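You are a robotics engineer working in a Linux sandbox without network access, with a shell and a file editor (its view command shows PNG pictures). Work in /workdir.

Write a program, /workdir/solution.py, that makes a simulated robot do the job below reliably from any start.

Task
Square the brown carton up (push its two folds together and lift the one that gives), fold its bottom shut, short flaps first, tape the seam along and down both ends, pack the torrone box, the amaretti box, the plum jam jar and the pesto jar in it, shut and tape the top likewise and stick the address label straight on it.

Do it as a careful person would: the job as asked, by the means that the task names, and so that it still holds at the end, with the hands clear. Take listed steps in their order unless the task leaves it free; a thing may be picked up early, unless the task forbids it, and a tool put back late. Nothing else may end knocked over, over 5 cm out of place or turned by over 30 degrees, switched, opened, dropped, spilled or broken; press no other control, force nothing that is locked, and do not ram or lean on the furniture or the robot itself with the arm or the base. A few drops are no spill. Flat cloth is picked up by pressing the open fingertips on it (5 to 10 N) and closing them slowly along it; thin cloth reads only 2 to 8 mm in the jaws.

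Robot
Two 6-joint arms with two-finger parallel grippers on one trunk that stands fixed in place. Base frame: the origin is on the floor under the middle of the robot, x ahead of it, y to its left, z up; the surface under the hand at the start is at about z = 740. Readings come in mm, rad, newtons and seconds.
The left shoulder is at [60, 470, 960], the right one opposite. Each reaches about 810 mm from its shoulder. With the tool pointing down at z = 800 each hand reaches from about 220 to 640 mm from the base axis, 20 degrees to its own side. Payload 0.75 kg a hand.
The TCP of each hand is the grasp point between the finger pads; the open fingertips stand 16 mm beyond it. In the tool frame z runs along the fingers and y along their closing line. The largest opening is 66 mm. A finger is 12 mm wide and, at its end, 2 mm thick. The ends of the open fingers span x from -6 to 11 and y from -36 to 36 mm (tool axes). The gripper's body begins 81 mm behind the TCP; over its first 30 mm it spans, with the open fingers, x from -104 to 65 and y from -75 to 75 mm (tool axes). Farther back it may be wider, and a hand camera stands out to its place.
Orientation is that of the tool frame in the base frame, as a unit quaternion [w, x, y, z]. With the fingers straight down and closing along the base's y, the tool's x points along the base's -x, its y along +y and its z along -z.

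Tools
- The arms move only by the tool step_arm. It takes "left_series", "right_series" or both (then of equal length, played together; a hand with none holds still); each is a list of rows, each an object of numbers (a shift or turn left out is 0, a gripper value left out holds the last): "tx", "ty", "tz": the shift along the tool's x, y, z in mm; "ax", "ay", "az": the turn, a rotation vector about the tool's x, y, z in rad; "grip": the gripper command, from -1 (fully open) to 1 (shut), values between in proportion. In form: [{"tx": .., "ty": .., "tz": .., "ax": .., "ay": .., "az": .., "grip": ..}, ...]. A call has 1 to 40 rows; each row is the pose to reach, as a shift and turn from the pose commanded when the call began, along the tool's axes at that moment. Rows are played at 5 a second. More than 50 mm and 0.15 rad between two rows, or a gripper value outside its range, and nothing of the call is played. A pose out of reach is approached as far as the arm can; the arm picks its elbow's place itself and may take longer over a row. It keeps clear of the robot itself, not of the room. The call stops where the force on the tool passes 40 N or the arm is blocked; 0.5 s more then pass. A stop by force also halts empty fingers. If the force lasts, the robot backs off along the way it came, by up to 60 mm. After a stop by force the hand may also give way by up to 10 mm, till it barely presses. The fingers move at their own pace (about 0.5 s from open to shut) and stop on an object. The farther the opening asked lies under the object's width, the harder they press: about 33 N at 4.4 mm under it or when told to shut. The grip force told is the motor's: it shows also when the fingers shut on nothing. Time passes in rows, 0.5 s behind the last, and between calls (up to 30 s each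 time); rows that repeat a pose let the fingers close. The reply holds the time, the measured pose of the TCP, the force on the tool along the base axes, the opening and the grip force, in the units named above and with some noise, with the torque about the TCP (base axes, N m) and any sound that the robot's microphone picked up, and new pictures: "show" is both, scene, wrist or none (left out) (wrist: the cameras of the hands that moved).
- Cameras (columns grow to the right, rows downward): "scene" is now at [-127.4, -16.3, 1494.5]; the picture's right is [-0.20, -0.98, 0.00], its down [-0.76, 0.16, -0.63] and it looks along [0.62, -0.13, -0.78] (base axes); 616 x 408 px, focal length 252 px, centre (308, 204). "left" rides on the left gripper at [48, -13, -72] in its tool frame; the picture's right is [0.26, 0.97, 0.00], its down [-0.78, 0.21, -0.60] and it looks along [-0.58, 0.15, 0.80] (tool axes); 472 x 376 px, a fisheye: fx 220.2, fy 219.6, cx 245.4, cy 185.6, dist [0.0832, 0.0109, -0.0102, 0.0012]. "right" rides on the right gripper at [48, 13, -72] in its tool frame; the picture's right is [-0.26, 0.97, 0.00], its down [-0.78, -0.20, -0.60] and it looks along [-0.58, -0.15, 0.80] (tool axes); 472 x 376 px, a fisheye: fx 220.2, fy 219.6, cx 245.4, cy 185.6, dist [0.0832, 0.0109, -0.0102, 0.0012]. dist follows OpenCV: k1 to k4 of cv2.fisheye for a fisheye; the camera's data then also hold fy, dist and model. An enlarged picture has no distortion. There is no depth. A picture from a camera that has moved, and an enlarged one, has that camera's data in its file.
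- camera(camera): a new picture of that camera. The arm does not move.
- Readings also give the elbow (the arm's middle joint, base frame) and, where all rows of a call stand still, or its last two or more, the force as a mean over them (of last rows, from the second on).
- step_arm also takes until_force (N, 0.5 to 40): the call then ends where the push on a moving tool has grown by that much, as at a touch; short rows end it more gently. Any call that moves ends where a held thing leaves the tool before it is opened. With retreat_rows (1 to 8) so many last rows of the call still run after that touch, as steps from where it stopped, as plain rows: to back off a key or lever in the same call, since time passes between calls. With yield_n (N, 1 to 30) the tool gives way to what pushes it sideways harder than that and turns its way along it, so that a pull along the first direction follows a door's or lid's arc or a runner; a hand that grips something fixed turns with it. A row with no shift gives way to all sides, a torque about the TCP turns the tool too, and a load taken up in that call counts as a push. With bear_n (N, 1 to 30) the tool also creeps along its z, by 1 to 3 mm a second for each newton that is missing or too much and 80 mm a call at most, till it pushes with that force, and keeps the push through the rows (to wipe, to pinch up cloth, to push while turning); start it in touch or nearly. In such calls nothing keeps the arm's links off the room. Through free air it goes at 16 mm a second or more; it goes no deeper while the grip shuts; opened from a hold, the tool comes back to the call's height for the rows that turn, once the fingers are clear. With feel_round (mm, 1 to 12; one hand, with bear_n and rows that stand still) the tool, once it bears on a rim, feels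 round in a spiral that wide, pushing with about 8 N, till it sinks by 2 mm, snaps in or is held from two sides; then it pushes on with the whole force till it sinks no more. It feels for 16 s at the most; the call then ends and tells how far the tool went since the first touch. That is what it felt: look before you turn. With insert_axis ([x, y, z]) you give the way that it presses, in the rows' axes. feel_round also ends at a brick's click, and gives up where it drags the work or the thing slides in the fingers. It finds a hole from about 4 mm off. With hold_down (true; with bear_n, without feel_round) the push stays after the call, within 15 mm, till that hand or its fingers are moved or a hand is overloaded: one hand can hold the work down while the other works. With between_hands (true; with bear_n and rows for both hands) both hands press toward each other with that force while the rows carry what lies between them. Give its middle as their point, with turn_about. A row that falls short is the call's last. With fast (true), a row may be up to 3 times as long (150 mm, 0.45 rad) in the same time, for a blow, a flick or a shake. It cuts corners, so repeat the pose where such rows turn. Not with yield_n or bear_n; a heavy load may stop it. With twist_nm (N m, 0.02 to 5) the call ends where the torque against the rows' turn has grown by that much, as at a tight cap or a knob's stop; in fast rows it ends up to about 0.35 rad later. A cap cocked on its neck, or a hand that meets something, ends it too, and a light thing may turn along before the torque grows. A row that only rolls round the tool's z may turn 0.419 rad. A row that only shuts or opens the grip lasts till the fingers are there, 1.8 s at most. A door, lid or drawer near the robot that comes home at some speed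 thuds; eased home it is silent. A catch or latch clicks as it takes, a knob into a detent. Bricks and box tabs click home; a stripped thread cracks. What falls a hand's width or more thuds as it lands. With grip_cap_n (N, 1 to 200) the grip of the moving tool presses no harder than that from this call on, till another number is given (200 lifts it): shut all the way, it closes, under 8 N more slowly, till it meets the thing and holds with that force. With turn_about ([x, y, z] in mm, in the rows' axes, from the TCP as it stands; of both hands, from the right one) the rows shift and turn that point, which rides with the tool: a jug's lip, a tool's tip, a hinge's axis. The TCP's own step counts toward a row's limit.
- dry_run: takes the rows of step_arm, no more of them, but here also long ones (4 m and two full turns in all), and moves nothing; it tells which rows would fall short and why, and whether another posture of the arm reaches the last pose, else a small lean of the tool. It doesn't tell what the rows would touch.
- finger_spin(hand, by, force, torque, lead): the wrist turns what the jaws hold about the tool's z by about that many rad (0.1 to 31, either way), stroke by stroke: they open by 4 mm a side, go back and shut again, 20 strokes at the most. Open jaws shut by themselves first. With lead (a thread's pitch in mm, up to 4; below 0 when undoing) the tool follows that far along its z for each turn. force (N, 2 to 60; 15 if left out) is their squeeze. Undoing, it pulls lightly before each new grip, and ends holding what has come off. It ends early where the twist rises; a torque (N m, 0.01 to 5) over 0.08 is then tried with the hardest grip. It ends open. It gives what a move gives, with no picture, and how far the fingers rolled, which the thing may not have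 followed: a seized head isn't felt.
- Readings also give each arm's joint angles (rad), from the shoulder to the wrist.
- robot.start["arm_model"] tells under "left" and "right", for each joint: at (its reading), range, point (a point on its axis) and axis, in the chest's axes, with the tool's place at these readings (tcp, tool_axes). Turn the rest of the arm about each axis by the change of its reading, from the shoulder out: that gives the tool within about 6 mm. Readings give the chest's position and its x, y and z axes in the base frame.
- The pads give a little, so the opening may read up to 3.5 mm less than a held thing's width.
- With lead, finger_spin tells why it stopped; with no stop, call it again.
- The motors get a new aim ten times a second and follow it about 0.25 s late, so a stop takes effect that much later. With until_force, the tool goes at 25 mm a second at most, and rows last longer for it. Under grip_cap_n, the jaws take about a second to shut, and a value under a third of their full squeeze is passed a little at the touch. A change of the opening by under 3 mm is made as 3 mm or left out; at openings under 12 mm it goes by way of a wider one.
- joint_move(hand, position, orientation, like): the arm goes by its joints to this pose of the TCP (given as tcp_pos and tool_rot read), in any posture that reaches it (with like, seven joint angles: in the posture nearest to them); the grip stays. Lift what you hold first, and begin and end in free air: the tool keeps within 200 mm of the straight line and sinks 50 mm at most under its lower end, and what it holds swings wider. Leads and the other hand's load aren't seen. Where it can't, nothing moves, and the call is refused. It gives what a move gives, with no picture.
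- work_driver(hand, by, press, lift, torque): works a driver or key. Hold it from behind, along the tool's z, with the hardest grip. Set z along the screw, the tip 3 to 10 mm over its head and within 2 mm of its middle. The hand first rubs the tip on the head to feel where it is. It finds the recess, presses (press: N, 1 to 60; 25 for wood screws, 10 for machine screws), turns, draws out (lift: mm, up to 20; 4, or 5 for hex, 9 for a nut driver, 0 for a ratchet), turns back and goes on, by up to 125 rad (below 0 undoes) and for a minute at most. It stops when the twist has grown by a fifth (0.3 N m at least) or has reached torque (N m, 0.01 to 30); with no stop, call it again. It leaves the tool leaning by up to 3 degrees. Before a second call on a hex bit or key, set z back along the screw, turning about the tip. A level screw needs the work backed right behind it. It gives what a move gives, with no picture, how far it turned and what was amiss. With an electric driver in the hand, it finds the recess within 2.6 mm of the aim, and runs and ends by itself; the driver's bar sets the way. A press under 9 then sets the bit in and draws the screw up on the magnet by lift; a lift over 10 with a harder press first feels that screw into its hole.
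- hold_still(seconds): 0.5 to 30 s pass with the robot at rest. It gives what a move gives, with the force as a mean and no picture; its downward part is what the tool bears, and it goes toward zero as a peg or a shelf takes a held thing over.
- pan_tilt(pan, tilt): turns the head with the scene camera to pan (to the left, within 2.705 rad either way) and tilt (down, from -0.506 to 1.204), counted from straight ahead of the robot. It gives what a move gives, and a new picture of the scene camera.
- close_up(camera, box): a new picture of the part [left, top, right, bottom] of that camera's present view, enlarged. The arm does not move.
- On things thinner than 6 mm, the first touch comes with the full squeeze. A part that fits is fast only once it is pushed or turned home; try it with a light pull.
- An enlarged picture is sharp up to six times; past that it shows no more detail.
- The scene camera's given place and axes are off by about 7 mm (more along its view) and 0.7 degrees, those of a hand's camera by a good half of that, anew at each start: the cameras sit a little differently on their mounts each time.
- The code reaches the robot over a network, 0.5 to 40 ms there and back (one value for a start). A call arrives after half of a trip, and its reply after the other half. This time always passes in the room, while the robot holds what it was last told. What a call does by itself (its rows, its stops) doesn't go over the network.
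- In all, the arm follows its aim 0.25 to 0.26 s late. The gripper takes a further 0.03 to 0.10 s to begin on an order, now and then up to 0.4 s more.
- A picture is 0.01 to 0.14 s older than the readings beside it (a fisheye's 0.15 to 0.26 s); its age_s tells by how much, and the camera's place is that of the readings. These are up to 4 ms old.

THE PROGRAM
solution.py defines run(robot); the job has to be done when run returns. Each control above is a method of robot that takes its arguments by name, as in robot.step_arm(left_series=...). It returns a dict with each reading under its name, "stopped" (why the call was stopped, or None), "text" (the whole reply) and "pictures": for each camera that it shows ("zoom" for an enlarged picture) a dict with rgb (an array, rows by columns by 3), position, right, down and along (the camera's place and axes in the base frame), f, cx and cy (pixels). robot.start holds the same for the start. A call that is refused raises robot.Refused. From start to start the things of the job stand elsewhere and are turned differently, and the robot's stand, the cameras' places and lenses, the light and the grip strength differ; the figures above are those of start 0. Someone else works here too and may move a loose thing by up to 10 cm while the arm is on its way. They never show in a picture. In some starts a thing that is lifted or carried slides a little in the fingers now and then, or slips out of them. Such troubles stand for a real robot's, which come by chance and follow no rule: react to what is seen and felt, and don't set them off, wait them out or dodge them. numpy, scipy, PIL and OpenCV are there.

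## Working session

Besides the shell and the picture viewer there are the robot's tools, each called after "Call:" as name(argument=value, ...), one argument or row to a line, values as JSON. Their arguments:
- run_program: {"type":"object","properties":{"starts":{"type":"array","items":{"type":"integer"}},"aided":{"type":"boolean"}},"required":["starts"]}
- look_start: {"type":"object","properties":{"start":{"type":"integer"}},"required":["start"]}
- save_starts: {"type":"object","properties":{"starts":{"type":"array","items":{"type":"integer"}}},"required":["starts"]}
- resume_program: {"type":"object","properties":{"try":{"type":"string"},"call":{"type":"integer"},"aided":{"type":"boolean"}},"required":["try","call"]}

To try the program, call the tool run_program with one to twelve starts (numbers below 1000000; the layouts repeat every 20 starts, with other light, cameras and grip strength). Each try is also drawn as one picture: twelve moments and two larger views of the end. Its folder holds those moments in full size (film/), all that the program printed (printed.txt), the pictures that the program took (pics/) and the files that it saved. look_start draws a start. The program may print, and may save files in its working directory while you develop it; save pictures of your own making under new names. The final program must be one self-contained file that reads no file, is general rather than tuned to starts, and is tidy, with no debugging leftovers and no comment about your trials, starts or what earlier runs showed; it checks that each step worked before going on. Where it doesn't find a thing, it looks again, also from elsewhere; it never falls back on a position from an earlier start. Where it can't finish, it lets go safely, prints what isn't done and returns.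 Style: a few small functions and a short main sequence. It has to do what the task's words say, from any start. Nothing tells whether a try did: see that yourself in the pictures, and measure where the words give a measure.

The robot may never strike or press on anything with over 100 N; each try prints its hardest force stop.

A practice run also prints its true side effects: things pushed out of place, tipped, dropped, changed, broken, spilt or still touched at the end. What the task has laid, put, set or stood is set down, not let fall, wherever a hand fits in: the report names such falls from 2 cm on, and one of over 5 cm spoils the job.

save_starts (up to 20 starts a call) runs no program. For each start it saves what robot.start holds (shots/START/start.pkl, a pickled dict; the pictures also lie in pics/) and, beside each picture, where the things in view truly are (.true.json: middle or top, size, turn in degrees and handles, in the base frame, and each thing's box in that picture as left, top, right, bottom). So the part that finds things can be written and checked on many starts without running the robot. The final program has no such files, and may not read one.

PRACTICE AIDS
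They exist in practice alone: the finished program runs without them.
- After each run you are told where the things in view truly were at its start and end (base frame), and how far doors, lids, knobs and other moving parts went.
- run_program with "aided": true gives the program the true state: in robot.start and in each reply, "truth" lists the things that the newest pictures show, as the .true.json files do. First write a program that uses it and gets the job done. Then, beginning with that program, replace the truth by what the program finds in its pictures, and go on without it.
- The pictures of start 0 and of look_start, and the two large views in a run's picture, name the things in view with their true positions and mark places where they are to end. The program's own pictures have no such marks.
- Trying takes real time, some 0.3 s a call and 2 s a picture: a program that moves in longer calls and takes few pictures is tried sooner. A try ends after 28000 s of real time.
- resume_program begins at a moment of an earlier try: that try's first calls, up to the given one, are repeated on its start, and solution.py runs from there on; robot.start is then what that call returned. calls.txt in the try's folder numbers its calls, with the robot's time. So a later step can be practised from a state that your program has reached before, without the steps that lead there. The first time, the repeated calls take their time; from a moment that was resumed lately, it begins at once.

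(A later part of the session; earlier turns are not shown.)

```bash
cd /workdir && cat src/p5.py src/p6.py dev/harness.py solution.py
```

```text
# ------------------------------------------------------------------------------------------------------ the robot

REST = vec(0, -0.1, 1.75, 0, 1.45, 0)
HEAD = -0.1, 0.9


class Rig:
    """The robot with what it knows: moves its arms and finds things."""

    def __init__(self, robot):
        self.robot = robot
        self.arms = self.left, self.right = Arm('left', robot.start), Arm('right', robot.start)
        self.head_errors, self.head_view, self.balance = np.zeros(6), None, {}
        self.carton = Carton('carton', Style(is_card, is_table, 8, 4))
        self.gun = Gun('tape gun', Style(is_red, None, 5, 20))
        self.label = Label('label', Style(is_white))
        self.feeder = Feeder('label feeder', Style(off_table, is_table, 6), (118, 120, LABEL_HEIGHT))
        self.leaflet = Leaflet('leaflet', Style(is_lid, is_table, 10))
        self.goods = [Thing('torrone box', Style(is_blue), (130, 45, 30)),
                      Thing('amaretti box', Style(is_orange), (110, 55, 36)),
                      Jar('first jar', Style(is_lid), (54, 54, 60)), Jar('second jar', Style(is_lid), (54, 54, 60))]

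    def call(self, control, **arguments):
        reply = getattr(self.robot, control)(**arguments)
        for arm in self.arms:
            arm.read(reply)
        return reply

    def wait(self, seconds):
        self.call('hold_still', seconds=seconds)

    def grip(self, arms, width, force=200):
        rows = [{'grip': 1 - width / 33}]
        self.call('step_arm', grip_cap_n=force, **{arm.name + '_series': rows for arm in arms})

    def play(self, paths, speed=180, turn=35, touch=False):
        """Moves the hands together in straight lines through their poses; with touch they may end up pressing."""
        steps = subdivide([[arm.pose if arm.aim is None else arm.aim, *path] for arm, path in paths.items()],
                          speed / 5, turn / 5)
        plans = [arm.plan(poses) for arm, poses in zip(paths, steps)]
        for first in range(0, len(steps[0]), 40):
            last = min(first + 40, len(steps[0])) - 1
            stopped = self.call('step_arm', **{arm.name + '_series': arm.rows(plan[first:last + 1])
                                               for arm, plan in zip(paths, plans)})['stopped']
            for arm, poses, plan in zip(paths, steps, plans):
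                arm.aim, (arm.command, arm.heading) = poses[last], plan[last]
                if stopped:
                    arm.command = arm.q + arm.lead(arm.q, 0)
                if stopped or not touch and last + 1 == len(poses):
                    arm.note_free()
            check(not stopped, f'a move was stopped ({stopped})')

    def reach(self, paths, **pace):
        """As play, but goes on till the hands have really arrived."""
        self.play(paths, **pace)
        for _ in range(2):
            paths = {arm: path[-1:] for arm, path in paths.items() if distance(arm.pose, path[-1]) > 1.2}
            if paths:
                self.play(paths, **pace)

    def things(self):
        return [thing for thing in (self.carton, self.gun, self.label, self.feeder, self.leaflet, *self.goods)
                if thing.x is not None and not thing.held]

    def solids(self, *spared):
        return [part for thing in self.things() if thing not in spared for part in thing.solid(thing.x)]

    def obstacles(self, *spared):
        return [TABLE_TOP, TRUNK, *self.solids(*spared)]

    def other(self, arm):
        return self.right if arm is self.left else self.left

    def clearance(self, arm, track, parts):
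        bodies = [arm.body(q) for q in track]
        points, thickness = (np.concatenate(values) for values in zip(*bodies))
        return (gaps(points, parts) - thickness).min()

    def route(self, arm, goal):
        """A way through free air for the joints: straight, else with the arm raised, else past its rest."""
        parts, start = self.obstacles() + self.other(arm).parts(), arm.q
        needed = min(25, self.clearance(arm, [start, goal], parts) - 3)
        lifts = [vec(0, lift, 0, 0, 0, 0) for lift in (0.15, 0.3, 0.5)]
        rests = [np.r_[REST[:3], q[3:]] for q in (start, goal)]
        vias = [[], *([start - lift] for lift in lifts), *([goal - lift] for lift in lifts),
                *([start - lift, goal - lift] for lift in lifts), rests,
                *([start - lift, *rests, goal - lift] for lift in lifts)]
        for via in vias:
            track = np.concatenate([np.linspace(a, b, 2 + int(norm(b - a) / 0.08))
                                    for a, b in pairwise([start, *via, goal])])
            if arm.slack(track[1:]).min() > 0 and self.clearance(arm, track, parts) >= needed:
                return [*via, goal]
        raise Trouble(f'the {arm.name} arm has no free way')

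    def swing(self, arm, goal, limit=1.3):
        """Turns the joints evenly to the goal, in pieces so short that the robot takes no way of its own."""
        count = int(np.ceil(np.abs((goal - arm.q) * (1, 1, 1, 1, 1, 0.5)).max() / limit - 0.02))
        for q in np.linspace(arm.q, goal, count + 1)[1:]:
            command = q + arm.lead(q, np.sign(q - arm.q))
            tcp = arm.tcp(command)
            try:
                stopped = self.call('joint_move', hand=arm.name, position=tcp[:3, 3].tolist(),
                                    orientation=np.roll(Rotation.from_matrix(tcp[:3, :3]).as_quat(), 1).tolist(),
                                    like=np.insert(command, 2, 0).tolist())['stopped']
            except self.robot.Refused as refusal:
                check(limit > 0.4, f'the robot refused a move ({refusal})')
                return self.swing(arm, goal, limit / 2)
            arm.command = command
            arm.note_free()
            check(not stopped, f'a move was stopped ({stopped})')

    def travel_to(self, arm, goal):
        for q in self.route(arm, goal):
            self.swing(arm, q)

    def travel(self, arm, *path):
        """Takes the hand to the first pose, in a posture from which it can follow the others."""
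        goal = arm.best_posture(path)[1]
        check(goal is not None, f'the {arm.name} arm cannot reach its work')
        self.travel_to(arm, goal)

    def rest(self, *arms):
        for arm in arms or self.arms:
            self.travel_to(arm, REST)

    def picture(self, camera, data, fix):
        """The first picture of each camera sets its white balance, by the table."""
        if camera not in self.balance:
            colours = Picture(data, fix).from_above(span(280, 600, 8), span(-600, 350, 8))
            table = np.median(colours[(warmth(colours) < -0.12) & (colours[..., 2] > 70)], 0)
            self.balance[camera] = TABLE_COLOUR / table * table.mean() / TABLE_COLOUR.mean()
        return Picture(data, fix, self.balance[camera])

    def head_fix(self, errors):
        told = self.head_view.told
        return told @ at(*errors[:3]) @ turned(*errors[3:]) @ inv(told)

    def turn_head(self, pan, tilt):
        self.head_view = self.picture('scene', self.call('pan_tilt', pan=pan, tilt=tilt)['pictures']['scene'], at())

    def overview(self):
        return self.picture('scene', self.robot.camera(camera='scene')['pictures']['scene'],
                            self.head_fix(self.head_errors))

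    def zoom(self, points, margin):
        """An enlarged picture from the head that takes in these points with a margin round them."""
        view = Picture(self.head_view.data, self.head_fix(self.head_errors))
        pixels, frame = view.pixels(points), vec(*view.data['rgb'].shape[1::-1])
        margin = margin * view.data['f'] / norm(points.mean(0) - view.eye)
        half = frame * np.clip(((np.ptp(pixels, axis=0) / 2 + margin) / frame).max(), 1 / 12, 0.5)
        middle = np.clip((pixels.min(0) + pixels.max(0)) / 2, half, frame - half)
        box = np.r_[middle - half, middle + half].round().astype(int).tolist()
        return self.picture('scene', self.robot.close_up(camera='scene', box=box)['pictures']['zoom'],
                            self.head_fix(self.head_errors))

    def hand_view(self, arm):
        data = self.robot.camera(camera=arm.name)['pictures'][arm.name]
        return self.picture(arm.name, data, arm.camera_fix(arm.q, arm.errors))

    def measure(self, thing, x, picture):
        """Fits the thing from x on in a picture, and takes the result over if the picture bears it out."""
        hidden_by = [TRUNK, *self.left.parts(), *self.right.parts(), *thing.screens(x)]
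        try:
            x, share = fit(thing.visible, x, thing.spread, [picture], thing.style, hidden_by)
        except Trouble:
            return False
        if share >= thing.enough:
            thing.x = x
        return share >= thing.enough

    def search(self, thing, picture, x, region, turns):
        """The likeliest state of the thing in a region, leaving out where other things are."""
        places = grid(*(span(*ends, thing.style.step * 1.25) for ends in region))
        points = np.c_[places, np.full(len(places), TABLE + 10)]
        others = self.solids(thing, self.label, self.feeder) if thing is self.label else self.solids(thing)
        places = places[gaps(points, others) > 8]
        if thing in self.goods:
            places = places[self.has_colour(thing, picture, places)]
        return sweep(picture, thing.visible, x, places, turns, thing.style) if len(places) else x

    @staticmethod
    def has_colour(thing, picture, places):
        points = np.c_[places, np.full(len(places), TABLE + thing.size[2])]
        return thing.style.inside(picture.colours(points[:, None] + grid((-12, 0, 12), (-12, 0, 12), [0]))).mean(1) > 0.3

    def look_near(self, thing, x, arm=None):
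        """Looks for the thing close to x, from the head or from a hand."""
        picture = self.hand_view(arm) if arm else self.zoom(corners(thing.visible(x)), 50)
        turns = [0] if len(thing.turns) == 1 else x[2] + span(-12, 12, 4)
        return self.measure(thing, self.search(thing, picture, x, x[:2, None] + (-30, 30), turns), picture)

    def look_round(self, thing):
        """Looks for the thing round where it last was, then wherever it may be."""
        picture, x = self.overview(), thing.first_guess() if thing.x is None else thing.x
        near = [] if thing.x is None else [(x[:2, None] + (-140, 140), x[2] + vec(*thing.turns))]
        return any(self.look_near(thing, self.search(thing, picture, x, region, turns))
                   for region, turns in [*near, (thing.region, thing.turns)])

    def find(self, thing):
        """Finds the thing; if need be with the head turned elsewhere. Returns how far it is from where it was."""
        before = thing.x
        found = before is not None and self.look_near(thing, before) or self.look_round(thing)
        if not found:
            self.turn_head(np.arctan2(np.mean(thing.region[1]), 550), 1.0)
            found = self.look_round(thing)
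            self.turn_head(*HEAD)
        check(found, f'the {thing.name} is not to be seen')
        return np.inf if before is None else norm(thing.x[:2] - before[:2]) + abs(thing.x[2] - before[2])


# ----------------------------------------------------------------------------------------------------- the survey

ARM_ERRORS = vec(1.2, 0.6, 0.6, 4, 2.5, 1.5, 5, 5, 4, 0.5, 0.5, 3, 3, 6, 0.3, 0.3, 0.3)
HEAD_ERRORS = vec(4, 4, 14, 0.5, 0.5, 0.5)


def viewpoints(rig, arm, target, count):
    """Postures, as unlike as possible, in which the hand's camera looks at the target."""
    options = []
    low, high = (-70, -70, -180, 0, -180, 270), (70, 70, 180, 55, 180, 470)
    for x, y, side, slant, roll, back in np.random.default_rng(0).uniform(low, high, (900, 6)):
        pose = at(*target + (x, y, 0)) @ rz(side) @ ry(slant) @ DOWN @ rz(roll) @ at(z=-back) @ ry(17) @ at(-45, 0, 88)
        if len(options) < 5 * count and pose[2, 3] > 900 and pose[0, 3] > 230:
            options += [q for q in arm.postures(pose) if q[4] > 0.3 and abs(q[3]) < 1.8 and arm.slack(q) > 0.3
                        and rig.clearance(arm, [q], rig.obstacles()) > 50]
    chosen = [arm.q]
    for _ in range(count):
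        chosen.append(max(options, key=lambda q: norm((q - chosen) * (3, 2, 2, 1.5, 1.5, 0.7), axis=1).min()))
    return sorted(chosen[1:], key=lambda q: q[5])


def gather_views(rig):
    """Pictures of the flat carton: both halves from the head, and many from each hand, with its arm and joints."""
    points = corners(rig.carton.solid(rig.carton.x))
    along = apply(inv(rig.carton.pose), points)[:, 1]
    views = [(None, None, rig.zoom(points[half], 40)) for half in (along > -125, along < -35)]
    for arm in rig.arms:
        for q in viewpoints(rig, arm, points.mean(0), 12):
            rig.travel_to(arm, q)
            rig.wait(0.5)
            views.append((arm, arm.q, rig.hand_view(arm)))
        rig.rest(arm)
    return views


def calibrate(rig, views):
    """Fits the errors of both arms and of all cameras, so that the views agree on where the carton lies."""
    carton = rig.carton

    def unpack(x):
        errors = {None: x[3:9], rig.left: x[9:26], rig.right: x[26:]}
        fixes = [arm.camera_fix(q, errors[arm]) if arm else rig.head_fix(errors[None]) for arm, q, _ in views]
        return carton.solid(np.r_[x[:3], carton.x[3:]]), [fix @ view[2].told for fix, view in zip(fixes, views)]

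    def misses(x):
        parts, poses = unpack(x)
        return 2 * np.concatenate([plane_misses(pose, parts, *planes) for pose, planes in zip(poses, found)])

    x = prior = np.r_[carton.x[:3], np.zeros(40)]
    for reach in (32, 20, 10, 5, 3):
        parts, poses = unpack(x)
        for (_, _, picture), pose in zip(views, poses):
            picture.pose = pose
        found = [edge_planes(view[2], parts, reach, carton.style._replace(inner_reach=0)) for view in views]
        x = robust_solve(misses, x, prior, np.r_[30, 30, 5, HEAD_ERRORS, ARM_ERRORS, ARM_ERRORS], reach / 2)
    carton.x[:3], rig.head_errors, rig.left.errors, rig.right.errors = np.split(x, (3, 9, 26))
    agreeing = [np.sum(np.abs(plane_misses(pose, parts, *planes)) < 2) > 40 for pose, planes in zip(poses, found)]
    check(np.mean(agreeing) > 0.9, 'the views of the flat carton do not agree')


def table_edges(rig):
    """x of the table's near edge, as far as the trunk lets it be seen, and y of its left edge."""
    picture, xs, ys = rig.overview(), span(180, 330, 3), span(200, 700, 4)
    near = xs[np.argmax(is_table(picture.from_above(xs, span(-650, 340, 6))).mean(1) > 0.3)]
    left = ys[::-1][np.argmax(is_table(picture.from_above(span(290, 520, 6), ys[::-1])).mean(0) > 0.5)]
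    return near if near > 238 else 195, left


def survey(rig):
    rig.rest()
    rig.turn_head(*HEAD)
    rig.find(rig.carton)
    rig.find(rig.leaflet)
    calibrate(rig, gather_views(rig))
    check(rig.find(rig.carton) < 5, 'the carton was moved while it was measured')
    for thing in (rig.leaflet, rig.gun, rig.feeder, rig.label, *rig.goods):
        rig.find(thing)
    rig.near_edge, rig.left_edge = table_edges(rig)


STEPS = [('survey the table', survey)]
"""dev wrapper round sol.py: logs calls, pictures and checkpoints; can begin at a checkpoint"""
import sys,os,pickle,shutil,traceback,time,glob,numpy as np,cv2
sys.path.insert(0,'/workdir/dev')
import sol
np.set_printoptions(precision=1,suppress=True,linewidth=220)
def say(*a):
    with open('say.txt','a') as f: print(*a,file=f)
class Log:
    def __init__(s,robot,n=0):
        s.r=robot; s.start=robot.start; s.Refused=robot.Refused; s.f=open('log.pkl','wb'); s.n=n; s.T={}; s.fresh=[]; s.t=0; s.put('start',{},robot.start)
    def put(s,name,kw,r):
        d={k:v for k,v in r.items() if k!='pictures'}; s.t=r.get('time',s.t)
        if r.get('pictures'):
            s.fresh=[]
            for t in r.get('truth',[]): k=t['name'].replace('brown carton','C'); s.T[k]=t; s.fresh.append(k)
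        if r.get('stopped'): say('  !! stopped',s.n,r['stopped'])
        for k in r:
            if 'sound' in k or 'reach' in k: say('  !',s.n,k,str(r[k])[:150])
        pickle.dump((s.n,name,kw,d),s.f); s.f.flush()
    def __getattr__(s,name):
        def call(**kw):
            try: r=getattr(s.r,name)(**kw)
            except s.Refused as e: say('  !! refused',s.n,name,str(e)[:200]); raise
            s.n+=1; s.put(name,kw,r); return r
        return call
def readlog(run):
    out=[];f=open(run+'/log.pkl','rb')
    while True:
        try: out.append(pickle.load(f))
        except EOFError: return out
class Pack(pickle.Pickler):
    def persistent_id(s,o): return 'robot' if isinstance(o,Log) else None
    def reducer_override(s,o):
        if isinstance(o,sol.Style): return type(None),()
        if isinstance(o,sol.Picture): return repic,(o.data,o.pose,o.balance)
        return NotImplemented
def repic(data,pose,balance): p=sol.Picture(data,np.eye(4),balance); p.pose=pose; return p
class Unpack(pickle.Unpickler):
    def persistent_load(s,k): return s.robot
def load(f,robot=None):
    u=Unpack(open(f,'rb')); u.robot=robot; d=u.load(); rig=d['rig']
    class R: start=pickle.load(open('/workdir/shots/0/start.pkl','rb'))
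    new=sol.Rig(R)
    for k,v in new.__dict__.items():
        if k not in rig.__dict__: setattr(rig,k,v)
        for a,b in zip(*(([v],[getattr(rig,k)]) if not isinstance(v,(list,tuple)) else (v,getattr(rig,k)))):
            if isinstance(a,sol.Thing): b.style=a.style; b.size=a.size
            if isinstance(a,(sol.Thing,sol.Arm)):
                for kk,vv in a.__dict__.items(): b.__dict__.setdefault(kk,vv)
    return d
def dump(f,**d): Pack(open(f,'wb')).dump(d)
def wrap(owner,name,after=None,before=None):
    f=getattr(owner,name)
    def g(*a,**k):
        if before: before(*a,**k)
        r=f(*a,**k)
        if after: after(r,*a,**k)
        return r
    g.__name__=name; setattr(owner,name,g)
def mark(rig,tag):
    """a checkpoint that resume_program can begin from"""
    rig.wait(0.5); dump(f'ck_{tag}.pkl',rig=rig,n=rig.robot.n); say(f'== {tag} call {rig.robot.n} t {rig.robot.t:.0f} real {time.time()-T0:.0f}')
T0=time.time()
def begin(robot,ck=None):
    shutil.copy('/workdir/dev/sol.py','sol_used.py'); os.makedirs('shots',exist_ok=True); L=Log(robot)
    if ck: d=load(glob.glob(f'/workdir/runs/{ck[0]}_*/ck_{ck[1]}.pkl')[0],L); rig=d['rig']; L.n=d['n']
    else: rig=sol.Rig(L)
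    def keep(p,rig,camera,data,fix):
        p.data['n']=L.n; d=dict(data); d['rgb']=cv2.imencode('.png',data['rgb'])[1]; hv=rig.head_view; rig.head_view=None
        dump(f'shots/{L.n:04d}.pkl',rig=rig,camera=camera,data=d,pose=p.pose,balance=p.balance,T={k:L.T[k] for k in L.fresh}); rig.head_view=hv
    if 'FAKE' not in os.environ: wrap(sol.Rig,'picture',keep)
    return rig
def shot(f):
    d=load(f); d['data']['rgb']=cv2.imdecode(d['data']['rgb'],1); d['pic']=repic(d['data'],d['pose'],d['balance']); return d
def overlay(pic,parts,col=(255,0,0),im=None,k=1,hidden=()):
    if im is None: im=cv2.resize(pic.data['rgb'],None,fx=k,fy=k,interpolation=cv2.INTER_CUBIC)
    for u in pic.pixels(sol.outline(parts,pic.eye,4,hidden).points): cv2.circle(im,tuple(np.clip((u*k-.5)*16,-1e5,1e5).astype(int)),10,col,-1,cv2.LINE_AA,4)
    return im
import sys; sys.path.insert(0,'/workdir/dev')
from harness import *
def run(robot):
    rig=begin(robot)
    try: sol.survey(rig)
    except Exception: say(traceback.format_exc())
    say(rig.carton.x,rig.robot.T['C']['centre'],rig.robot.T['C']['yaw'],rig.head_errors,rig.left.errors,rig.right.errors); mark(rig,'survey')
```

```bash
cd /workdir; cat dev/tfind.py; cat dev/lay.py; cat mont.py; cat last.sh; ls runs | tail -30
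```

```text
"""finds everything offline in an overview, with zooms cut from the best recorded picture"""
import sys; sys.path[:0]=['/workdir/dev']
from harness import *
from sol import *
from lay import layout
ims=[]
for n in sys.argv[1:]:
    F=sorted(glob.glob(f'/workdir/runs/056_start{n}/shots/*.pkl')); S=[shot(f) for f in F[:2]+F[28:]]; T=layout(int(n)); rig=S[-1]['rig'] if len(S)>2 else S[1]['rig']
    new=Rig(type('R',(),{'start':pickle.load(open(f'/workdir/shots/{n}/start.pkl','rb'))})); new.arms=new.left,new.right=rig.arms
    ov=S[2 if len(S)>2 else 1]['pic']; Z=[d['pic'] for d in S[3:]]; new.overview=lambda:ov; new.turn_head=lambda *a:0
    new.zoom=lambda P,m:next((z for z in Z if np.all(abs(z.pixels(P)-[308,204])<[305,200])),ov)
    log=[]; f0=sol.__dict__.setdefault('fit0',sol.fit)
    def f(*a,**k): r=f0(*a,**k); log.append(round(r[1],2)); return r
    sol.fit=f; out=[]; t=time.time(); im=None
    for th in (new.carton,new.leaflet,new.gun,new.feeder,new.label,*new.goods):
        log.clear()
        try: new.find(th)
        except Trouble: out.append(f'{th.name[:6]} NONE {log}'); continue
        c=[v for k,v in T.items() if th.name.split()[-1] in k.split()[-1]]; c=min(c,key=lambda v:norm(vec(*v.get('centre',[0,0])[:2])-th.x[:2])) if c else None
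        out.append(f"{th.name[:4]} {(th.x[:2]-c['centre'][:2]).round().astype(int) if c else th.x.round()} {np.array(log)*10}".replace('np.float64','')); im=overlay(ov,th.visible(th.x),im=im,k=2)
    print(n,'%.0fs'%(time.time()-t),table_edges(new),' '.join(out)); ims.append(im[150:600,330:1080])
cv2.imwrite('/workdir/v/a.png',np.vstack([np.hstack(ims[i:i+2]) for i in range(0,len(ims)//2*2,2)][:2])[:,:,::-1])
import sys; sys.path[:0]=['/workdir/dev','/workdir']
from base import *
def layout(n):
    T={}
    for f in glob.glob(f'/workdir/shots/{n}/pics/*.true.json'):
        for t in json.load(open(f))['things']: T.setdefault(t['name'],t)
    return T
if __name__=='__main__':
    S=.24; W,H=290,160; im=np.full((H*4,W*5,3),255,np.uint8)
    for n in range(20):
        T=layout(n); o=A((n%5)*W,(n//5)*H); P=lambda X:(o+np.c_[(450-X[:,1])*S,(800-X[:,0])*S]).astype(np.int32)
        def rect(c,yaw,a,b,col): cv2.polylines(im,[P(A(c)[:2]+A([[-a,-b],[a,-b],[a,b],[-a,b]])/2@Rz(yaw)[:2,:2].T)],True,col,1,cv2.LINE_AA)
        rect((490,-150),0,570,1190,(200,200,200)); cv2.polylines(im,[P(A([[205,0],[775,0]]))],0,(220,220,220)); cv2.polylines(im,[P(A([[400,440],[400,-740]]))],0,(220,220,220))
        cv2.putText(im,str(n),tuple((o+[4,20]).astype(int)),0,.45,(0,0,0))
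        for k,t in T.items():
            if k=='brown carton': rect(A(t['centre'])+Rz(t['yaw'])@A(80,0,0),t['yaw'],390,274,(30,90,160))
            elif 'size' in t and 'centre' in t: rect(t['centre'],t['yaw'],*t['size'][:2],{'red':(0,0,255),'lab':(0,0,0),'add':(150,150,150),'tor':(255,0,0),'ama':(0,140,255),'plu':(160,0,160),'pes':(0,160,0)}.get(k[:3],(0,200,200)))
    cv2.imwrite('v/a.png',im)
import sys
from PIL import Image, ImageDraw
def montage(files,out,cols=3,scale=1.0,crop=None,labels=None):
    ims=[Image.open(f).convert('RGB') if isinstance(f,str) else f for f in files]
    if crop: ims=[i.crop(crop) for i in ims]
    ims=[i.resize((int(i.width*scale),int(i.height*scale)),Image.LANCZOS) for i in ims]
    w=max(i.width for i in ims);h=max(i.height for i in ims)
    rows=(len(ims)+cols-1)//cols
    M=Image.new('RGB',(w*cols,h*rows))
    d=ImageDraw.Draw(M)
    for k,i in enumerate(ims):
        M.paste(i,((k%cols)*w,(k//cols)*h))
        t=labels[k] if labels else (files[k].split('/')[-1][:-4] if isinstance(files[k],str) else str(k))
        d.rectangle([(k%cols)*w,(k//cols)*h,(k%cols)*w+6*len(t)+4,(k//cols)*h+12],fill=(0,0,0))
        d.text(((k%cols)*w+2,(k//cols)*h),t,fill=(255,255,0))
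    M.save(out)
if __name__=='__main__':
    import argparse
    a=argparse.ArgumentParser();a.add_argument('f',nargs='+');a.add_argument('-o',default='v/m.png');a.add_argument('-c',type=int,default=3);a.add_argument('-s',type=float,default=1.0);a.add_argument('--crop')
    a=a.parse_args()
    montage(a.f,a.o,a.c,a.s,tuple(map(int,a.crop.split(','))) if a.crop else None)
#!/bin/bash
# prints the log of the newest run and makes a montage of its close-ups: last.sh cols scale [pattern]
rm -f /workdir/v/a.png
R=$(ls -d /workdir/runs/*/ | sort | tail -1); echo $R; cat $R/say.txt 2>/dev/null | cut -c1-260; tail -5 $R/printed.txt | cut -c1-300
F=$(ls $R/pics/*.png | grep -v -e /000_ -e scene | grep -e "${3:-png}"); [ -n "$F" ] && python3 /workdir/mont.py $F -c ${1:-3} -s ${2:-0.75} -o /workdir/v/a.png
036_start14
037_start14
038_start14
039_start14
040_start14
041_start14
042_start14
043_start14
044_start14
045_start14
046_start14
047_start14
048_start14
049_start14
050_start14
051_start14
052_start14
053_start14
054_start14
055_start14
056_start1
056_start11
056_start12
056_start16
056_start18
056_start19
056_start2
056_start3
056_start6
056_start9
```

```bash
cd /workdir && cat dev/motion.py | head -170; for r in 030 035 036; do echo "#### $r"; cat runs/${r}_start14/solution.py; done
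```

```text
from calib import *
import os
SIX=[0,1,3,4,5,6]
SAG=A(0,-1.88,-2.0,-13,-10,0)*1e-3; FRIC=A(4.3,4.2,2.0,3,3,7.3)*1e-3; LOADFRIC=A(0,.85,1.3,0,0,0)*1e-3
KEYS=('tx','ty','tz','ax','ay','az')
def grip_of(w): return float(np.clip(1-w/33,-1,1))
class Arm:
    def __init__(s,side,start,model,x):
        s.goal=None; s.load=(0,np.zeros(3)); s.side=side; s.kin=Kin(model[side]); s.x=x
        s.off=np.radians(x[:6]); s.t=x[6:9]; s.Rb=rv(np.radians([x[9],x[10],0]))
        s.read(start); s.dirn=np.zeros(6); s.qc=s.q+s.bias(s.q,s.dirn); s.grip=-1.0 if s.width>60 else (1.0 if abs(start[side+'_finger_force'])>1.5 else grip_of(s.width))
    def read(s,r):
        s.q=A(r[s.side+'_joint angles'])[SIX]; s.force=A(r[s.side+'_wrist_force']); s.width=r[s.side+'_gripper_width']
        p,R=s.fk(s.q); s.p=p+A(r[s.side+'_tcp_pos'])-s.kin.fk(s.q)[0]; s.R=R
    def fk(s,q):
        p,R=s.kin.fk(q+s.off); o=s.kin.pt[0]; return s.Rb@(p-o)+o+s.t,s.Rb@R
    def ik(s,p,R,q):
        o=s.kin.pt[0]; q,e=s.kin.ik(s.Rb.T@(p-o-s.t)+o,s.Rb.T@R,q+s.off); return q-s.off,e
    def solutions(s,p,R):
        out=[]
        w=p-R[:,2]*200-s.kin.pt[1]; a=np.arctan2(w[1],w[0])*s.kin.ax[0][2]
        for q3 in (0,1.5,-1.5,2.9,-2.9):
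            for q4 in (1,-1):
                for q5 in (-2,0,2):
                    q,e=s.ik(p,R,A(a,0.3,1.5,q3,q4,q5))
                    if e<0.5 and not any(np.abs(q-o).max()<0.05 for o in out): out.append(q)
        return out
    def strain(s,q,path):
        worst=0
        for u,v in zip(path,path[1:]+path[-1:]):
            for t in np.linspace(0,1,2+int(np.linalg.norm(u[0]-v[0])/40+np.linalg.norm(lg(v[1]@u[1].T))/.2)):
                q,e=s.ik(*between(u,v,t),q)
                if e>1: return 1000
                worst=max(worst,30*np.maximum(0,.3-np.minimum(q-s.kin.rng[:,0],s.kin.rng[:,1]-q)).sum()+20*max(0,.3-abs(q[4])))
        return worst
    def bias(s,q,d):
        p,R,P,X=s.kin.fk(q,True); G=np.zeros(6)
        for c,o,m in ((P[2],2,1.2),(P[4],4,1.0),(p-R[:,2]*110-R[:,0]*15,6,0.8),(p+R@s.load[1],6,s.load[0])):
            G[:o]-=m*9.81e-3*np.cross(X[:o],c-P[:o])[:,2]
        return SAG*G+d*(FRIC+LOADFRIC*np.abs(G))
    def plan(s,poses,comp=1.0):
        q=s.q.copy() if s.goal is None else s.ik(*s.goal,s.q)[0]; d=s.dirn.copy(); out=[]
        for p,R in poses:
            q1,e=s.ik(p,R,q)
            if e>3: raise RuntimeError(f'unreachable {s.side} {p} {e:.1f} {q1.round(2).tolist()}')
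            d=np.clip(d+(q1-q)/0.002,-1,1); q=q1; out.append((q+s.bias(q,d*comp),d))
        return out
    def rows(s,plan,grips):
        p0,R0=s.kin.fk(s.qc); out=[]
        for (qc,d),g in zip(plan,grips):
            p,R=s.kin.fk(qc); row=dict(zip(KEYS,map(float,np.r_[R0.T@(p-p0),lg(R0.T@R)])))
            if g is not None: row['grip']=float(g)
            out.append(row)
        return out
    def sync(s):
        lo,hi=s.bias(s.q,-np.ones(6)),s.bias(s.q,np.ones(6))
        e=np.clip(s.qc-s.q,lo,hi); s.dirn=(2*e-lo-hi)/(hi-lo); s.qc=s.q+e
def between(a,b,t): return a[0]+(b[0]-a[0])*t, rv(lg(b[1]@a[1].T)*t)@a[1]
class Bot:
    def __init__(s,robot):
        n=os.getcwd().split('start')[-1].split('_')[0]; f=f'/workdir/state/x{n}.pkl'; s.x=x=pickle.load(open(f,'rb')) if os.path.exists(f) else np.zeros(43)
        m=robot.start.get('arm_model')
        if m: pickle.dump(m,open(f'/workdir/state/m{n}.pkl','wb'))
        else: m=pickle.load(open(f'/workdir/state/m{n}.pkl','rb'))
        s.view={}; s.fix={}; s.truth(robot.start); s.shots=[]
        s.robot=robot; s.arm={h:Arm(h,robot.start,m,x[k:k+17]) for h,k in (('left',3),('right',20))}; s.L,s.R=s.arm['left'],s.arm['right']; s.last=robot.start
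    def read(s,r):
        s.last=r
        for a in s.arm.values(): a.read(r)
        for k in r:
            if 'reach' in k or 'sound' in k: say('  !',k,r[k])
        if r.get('stopped'): say('  stopped:',r['stopped'])
        return r
    def jump(s,h,p,R,like=None,then=()):
        a=s.arm[h]; p=A(p)
        S=a.solutions(p,R); ref=a.q if like is None else A(like)
        q=min(S,key=lambda q:np.abs((q-ref)*[1,1,1,1,1,.5]).sum()+a.strain(q,[(p,R),*then]))
        d=np.sign(q-a.q); qc=q+a.bias(q,d); pc,Rc=a.kin.fk(qc)
        s.read(s.robot.joint_move(hand=h,position=list(pc),orientation=R2q(Rc),like=list(np.insert(qc,2,0))))
        a.qc=qc; a.goal=None; a.sync()
    def move(s,left=None,right=None,speed=150,turn=0.55,press=(),grip={},dwell=0,**opt):
        W={h:[s.arm[h].goal or (s.arm[h].p,s.arm[h].R)]+[(A(p),R) for p,R in w] for h,w in (('left',left),('right',right)) if w}
        n=max(map(len,W.values())); P={h:[] for h in W}
        for w in W.values(): w+=[w[-1]]*(n-len(w))
        for i in range(n-1):
            k=int(np.ceil(max(max(np.linalg.norm(w[i+1][0]-w[i][0])/(speed/5),np.linalg.norm(lg(w[i+1][1]@w[i][1].T))/(turn/5),0.01) for w in W.values())))
            for h,w in W.items(): P[h]+=[between(w[i],w[i+1],(j+1)/k) for j in range(k)]
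        for h in P: P[h]+=[P[h][-1]]*dwell
        plans={h:s.arm[h].plan(P[h]) for h in P}; N=len(next(iter(P.values())))
        for i in range(0,N,40):
            kw={h+'_series':s.arm[h].rows(pl[i:i+40],[grip.get(h)]*40) for h,pl in plans.items()}
            r=s.read(s.robot.step_arm(**kw,**opt))
            for h,pl in plans.items():
                a=s.arm[h]; a.qc,a.dirn=pl[i:i+40][-1]
                if r['stopped']: a.qc=a.q+a.bias(a.q,np.zeros(6))
                a.goal=P[h][i:i+40][-1] if h in press and not r['stopped'] else None
                if h not in press and (i+40>=N or r['stopped']): a.sync()
            if r['stopped']: break
        return r
    def aim(s,h,eye,at):
        a=s.arm[h]; v=unit(A(at)-A(eye))
        for r in (0,30,-30,60,-60,90,-90,120,-120,150,-150,180):
            p,R=eye_pose(h,eye,at,rv(v*np.radians(r))@A(1e-3,0,1))
            if (p+R[:,2]*16)[2]>770 and a.solutions(p,R): return s.jump(h,p,R)
        raise RuntimeError('no aim')
    def settle(s,left=None,right=None,tol=1.0,**kw):
        for _ in range(3):
            T={h:[t] for h,t in (('left',left),('right',right)) if t and np.linalg.norm(s.arm[h].p-t[0])>tol}
            if not T: return
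            s.move(**T,**kw)
    def go(s,left=None,right=None,tol=1.5,**kw):
        r=s.move(left,right,**kw)
        if not r['stopped']: s.settle(left and left[-1],right and right[-1],tol)
        return r
    def hand(s,h,w,**kw):
        s.read(s.robot.step_arm(**{h+'_series':[{'grip':grip_of(w)}]*kw.pop('rows',1)},**kw))
    def zoom(s,c,size,cam='scene'):
        p=s.view[cam]; u,v=proj(p,c); h=size/2*p['f']/np.linalg.norm(A(c)-p['position']); H,W=p['rgb'].shape[:2]; w=h*W/H; u=np.clip(u,20,W-20); v=np.clip(v,20,H-20)
        r=s.robot.close_up(camera=cam,box=[int(max(0,u-w)),int(max(0,v-h)),int(min(W,u+w)),int(min(H,v+h))]); s.truth(r); return s.keep(shifted(r['pictures']['zoom'],*s.fix[cam]))
    def head(s,pan,tilt):
        r=s.read(s.robot.pan_tilt(pan=pan,tilt=tilt)); p=r['pictures']['scene']; s.fix['scene']=head_fix(s.x[37:],p); s.view['scene']=shifted(p,*s.fix['scene']); s.truth(r)
    def cam(s,h):
        r=s.robot.camera(camera=h); a=s.arm[h]; s.fix[h]=hand_fix(a.kin,a.x,a.q); s.view[h]=shifted(r['pictures'][h],*s.fix[h]); s.truth(r); return s.keep(s.view[h])
    def keep(s,p):
        p['hands']={h:(a.p,a.R,a.width) for h,a in s.arm.items()}; p['T']={n:s.T[n] for n in s.fresh}; s.shots.append(p); pickle.dump(p,open('p%03d.pkl'%len(s.shots),'wb')); return p
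    def truth(s,r):
        if not hasattr(s,'T'): s.T={}
        s.fresh=[]
        for t in r.get('truth',[]): n=t['name'].replace('brown carton','C'); s.T[n]=t; s.fresh.append(n)
    def state(s,tag=''):
        T=s.T; c=T.get('C',{})
        ab=lambda n:''.join(w[0] if w not in('back','bottom') else {'back':'k','bottom':'B'}[w] for w in n.split()[1:])
        say(tag,'t%.0f'%s.last['time'],'C' if 'C' in s.fresh else 'C?',A(c.get('centre',[])).astype(int),c.get('yaw'),c.get('tilt'),' '.join(f"{ab(n)}={T[n]['now']:.0f}" for n in sorted(s.fresh) if 'now' in T[n]),'FL',s.L.force.round(),'FR',s.R.force.round())
def eye_pose(h,eye,at,up):
    """TCP pose that puts the hand camera at eye, looking at at, picture's up toward up"""
    sg=1 if h=='left' else -1; C=np.c_[unit([.26*sg,.97,0]),unit([-.78,.21*sg,-.6]),unit([-.58,.15*sg,.8])]; C=Rot.from_matrix(C).as_matrix()
    R=frame(A(at)-A(eye),-A(up))@C.T; return A(eye)-R@A(48,-13*sg,-72),R
def say(*a):
    with open('say.txt','a') as f: print(*a,file=f)
def tipped(p,R,x=0,y=0): return A(p)-R@A(x,y,16),R
def upright(d,lean):
    """gun axes for travel along d with the handle leaning ahead by lean degrees"""
    d=unit(d); z=A(0,0,1); c,s=np.cos(np.radians(lean)),np.sin(np.radians(lean)); X=-(c*z+s*d); Y=-(c*d-s*z); return np.c_[X,Y,np.cross(X,Y)]
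def gun_tool(o,Q,psi,at=(-182,33.5,-2)):
    R=Q@Ry(-psi)@frame([0,0,-1],[0,-1,0]); return A(o)+Q@A(at)-R@A(3,0,12),R

def gun_truth(g,ytool):
    """gun origin and axes from the truth's two points and the closing axis"""
    c,h=A(g['centre']),A(g['handles'][0]); Q=frame(c-h,-A(ytool))@frame(A(93.4,17,0),[0,1,0]).T; return c+Q@A(142,-51,0),Q
def hand_points(width):
    """points on the outside of the gripper, tool frame"""
    P=[]; w=width/2
    for z in np.linspace(16.5,-70,9):
        f=min(1,(16.5-z)/71.5)
        for x in (-2-25*f,8+20*f*f):
            for y in (w+.096*(16.5-z),w+2+25*f): P+=[(x,y,z),(x,-y,z)]
    def box(x,y,z,n=(2,2,2)): P.extend((a,b,c) for a in np.linspace(*x,n[0]) for b in np.linspace(*y,n[1]) for c in np.linspace(*z,n[2]))
    box((-18,18),(-76,76),(-100,-72),(2,9,2)); box((40,60),(-23,23),(-90,-70)); box((-112,-60),(-22,22),(-143,-95),(3,3,3)); box((-30,30),(-28,28),(-220,-100),(2,2,6))
    return A(P)
def gap(P,boxes):
    C,M,H=boxes; d=np.abs(np.einsum('nbi,bij->nbj',P[:,None]-C,M))-H
    return (np.linalg.norm(np.maximum(d,0),axis=2)+np.minimum(d.max(2),0)).min(0)
def thing_boxes(T,names):
    return A([T[n]['centre'] for n in names]),np.array([Rz(T[n]['yaw']) for n in names]),A([T[n]['size'] for n in names])/2
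#### 030
import sys; sys.path.insert(0,'/workdir/dev')
from motion import *
def run(robot):
    b=Bot(Log(robot))
    look=lambda t:(b.zoom((360,-60,820),420),b.state(t))
    RD=frame([0,0,-1],[-1,0,0]); RE=frame([0,0,-1],[1,0,0])
    b.jump('left',(395,50,850),DOWN); b.jump('right',(395,-250,850),DOWN); b.head(-0.15,0.9)
    b.go([tipped((395,50,756),DOWN)],[tipped((395,-250,758),DOWN)])
    b.move([tipped((395,50,744),DOWN)],[tipped((395,-250,746),DOWN)],speed=20,press=('left','right')); look('pressed'); say(b.L.p,b.R.p)
    b.move([tipped((345,10,744),DOWN)],[tipped((345,-290,746),DOWN)],speed=40,press=('left','right')); look('dragged'); say(b.L.p,b.R.p)
    b.move([(b.L.p+[0,40,120],DOWN)],[(b.R.p+[0,-40,120],DOWN)]); look('off')
    c=A(b.T['C']['centre']); x,y=c[:2]
    RL=Rx(-15)@RD; RR=Rx(20)@DOWN
    b.jump('left',(x,y+150,880),RL); b.jump('right',(x,y-280,880),RR)
    b.hand('left',56)
    b.go([tipped((x,y+121,765),RL,8)],[tipped((x,y-283,765),RR,3,-33)])
    b.move([tipped((x,y+121,743.5),RL,8)],[tipped((x,y-283,745),RR,3,-33)],speed=20,press=('left',)); look('down')
    for k in (-265,-250,-235):
        b.move(right=[tipped((x,y+k,745),RR,3,-33)],speed=20,press=('left','right')); look(k); say('     tips',b.L.p+b.L.R@A(8,0,16),b.R.p+b.R.R@A(3,-33,16))
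    for z in (755,770,790):
        b.move(right=[tipped((x,y+k,z),RR,3,-33)],speed=20,press=('left','right')); look(z); say('     tips',b.L.p+b.L.R@A(8,0,16),b.R.p+b.R.R@A(3,-33,16))
#### 035
import sys; sys.path.insert(0,'/workdir/dev')
from motion import *
def run(robot):
    b=Bot(Log(robot)); b.head(-0.15,0.9)
    look=lambda t:(b.zoom((360,-20,820),420),b.state(t),say('     tips',b.L.p+b.L.R@A(8,0,16),b.R.p+b.R.R@A(-2,0,16)))
    RD=frame([0,0,-1],[-1,0,0]); x,y=361,-54
    RL=Rx(-30)@RD; RR=Rx(35)@RD; both=('left','right')
    def arc(t,r=156): t=np.radians(t); return tipped((x,y-115+4-r*np.cos(t),743.5+r*np.sin(t)),RR,-2)
    b.L.goal=tipped((x,y+117,746),RL,8); b.R.goal=arc(90)
    for a in (b.L,b.R): a.qc,a.dirn=a.plan([a.goal])[0]
    b.move(right=[arc(90,152)],speed=20,press=both)
    b.move([tipped((x,y+135,760),RL,8),tipped((x,y+330,950),RL,8)]); look('no stop')
    b.move(right=[arc(t,152) for t in (100,110,120)],speed=50,press=both); look(120)
    b.move(right=[arc(t,154) for t in (130,140)],speed=50,press=both); look(140)
    b.move(right=[arc(t,160) for t in (130,120,110)]+[arc(100,190)],speed=50); look('free')
#### 036
import sys; sys.path.insert(0,'/workdir/dev')
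from motion import *
def run(robot):
    b=Bot(Log(robot)); b.head(-0.1,0.85)
    look=lambda t:(b.zoom((360,-40,860),520),b.state(t),say('     tips',b.L.p+b.L.R@A(3,0,16),b.R.p+b.R.R@A(3,0,16)))
    both=('left','right'); c=A(359,-47,850)
    RL=frame([0,-1,0],[0,0,1]); RR=frame([0,1,0],[0,0,-1]); say(RL[:,0],RR[:,0])
    def grip(c,d,a=0): return [tipped(c+[0,d,0],Ry(a)@RL,3)],[tipped(c-[0,d,0],Ry(a)@RR,3)]
    def path(*g): return [x[0][0] for x in g],[x[1][0] for x in g]
    b.move(right=[(b.R.p+[0,-150,30],b.R.R)])
    l,r=grip(c+[0,0,80],170); L,R=path(grip(c,150),grip(c+[0,0,80],108,90)); b.jump('left',*l[0],then=L); b.jump('right',*r[0],then=R); b.hand('left',66); b.hand('right',66)
    b.go(*grip(c,150)); look('ready'); say(b.L.q,b.R.q)
    b.move(*grip(c,108),speed=40,press=both); look('squeezed')
    e=A(385,-47,740+137+3)
    b.move(*path(grip(c+[0,0,80],108),grip(c+[10,0,90],108,45),grip(e+[0,0,40],108,90)),speed=80,press=both); look('turned'); say(b.L.q,b.R.q)
    b.move(*grip(e-[0,0,5],108,90),speed=30,press=both); look('down')
    b.move(*grip(e-[0,0,3],170,90),speed=60); look('free')
```

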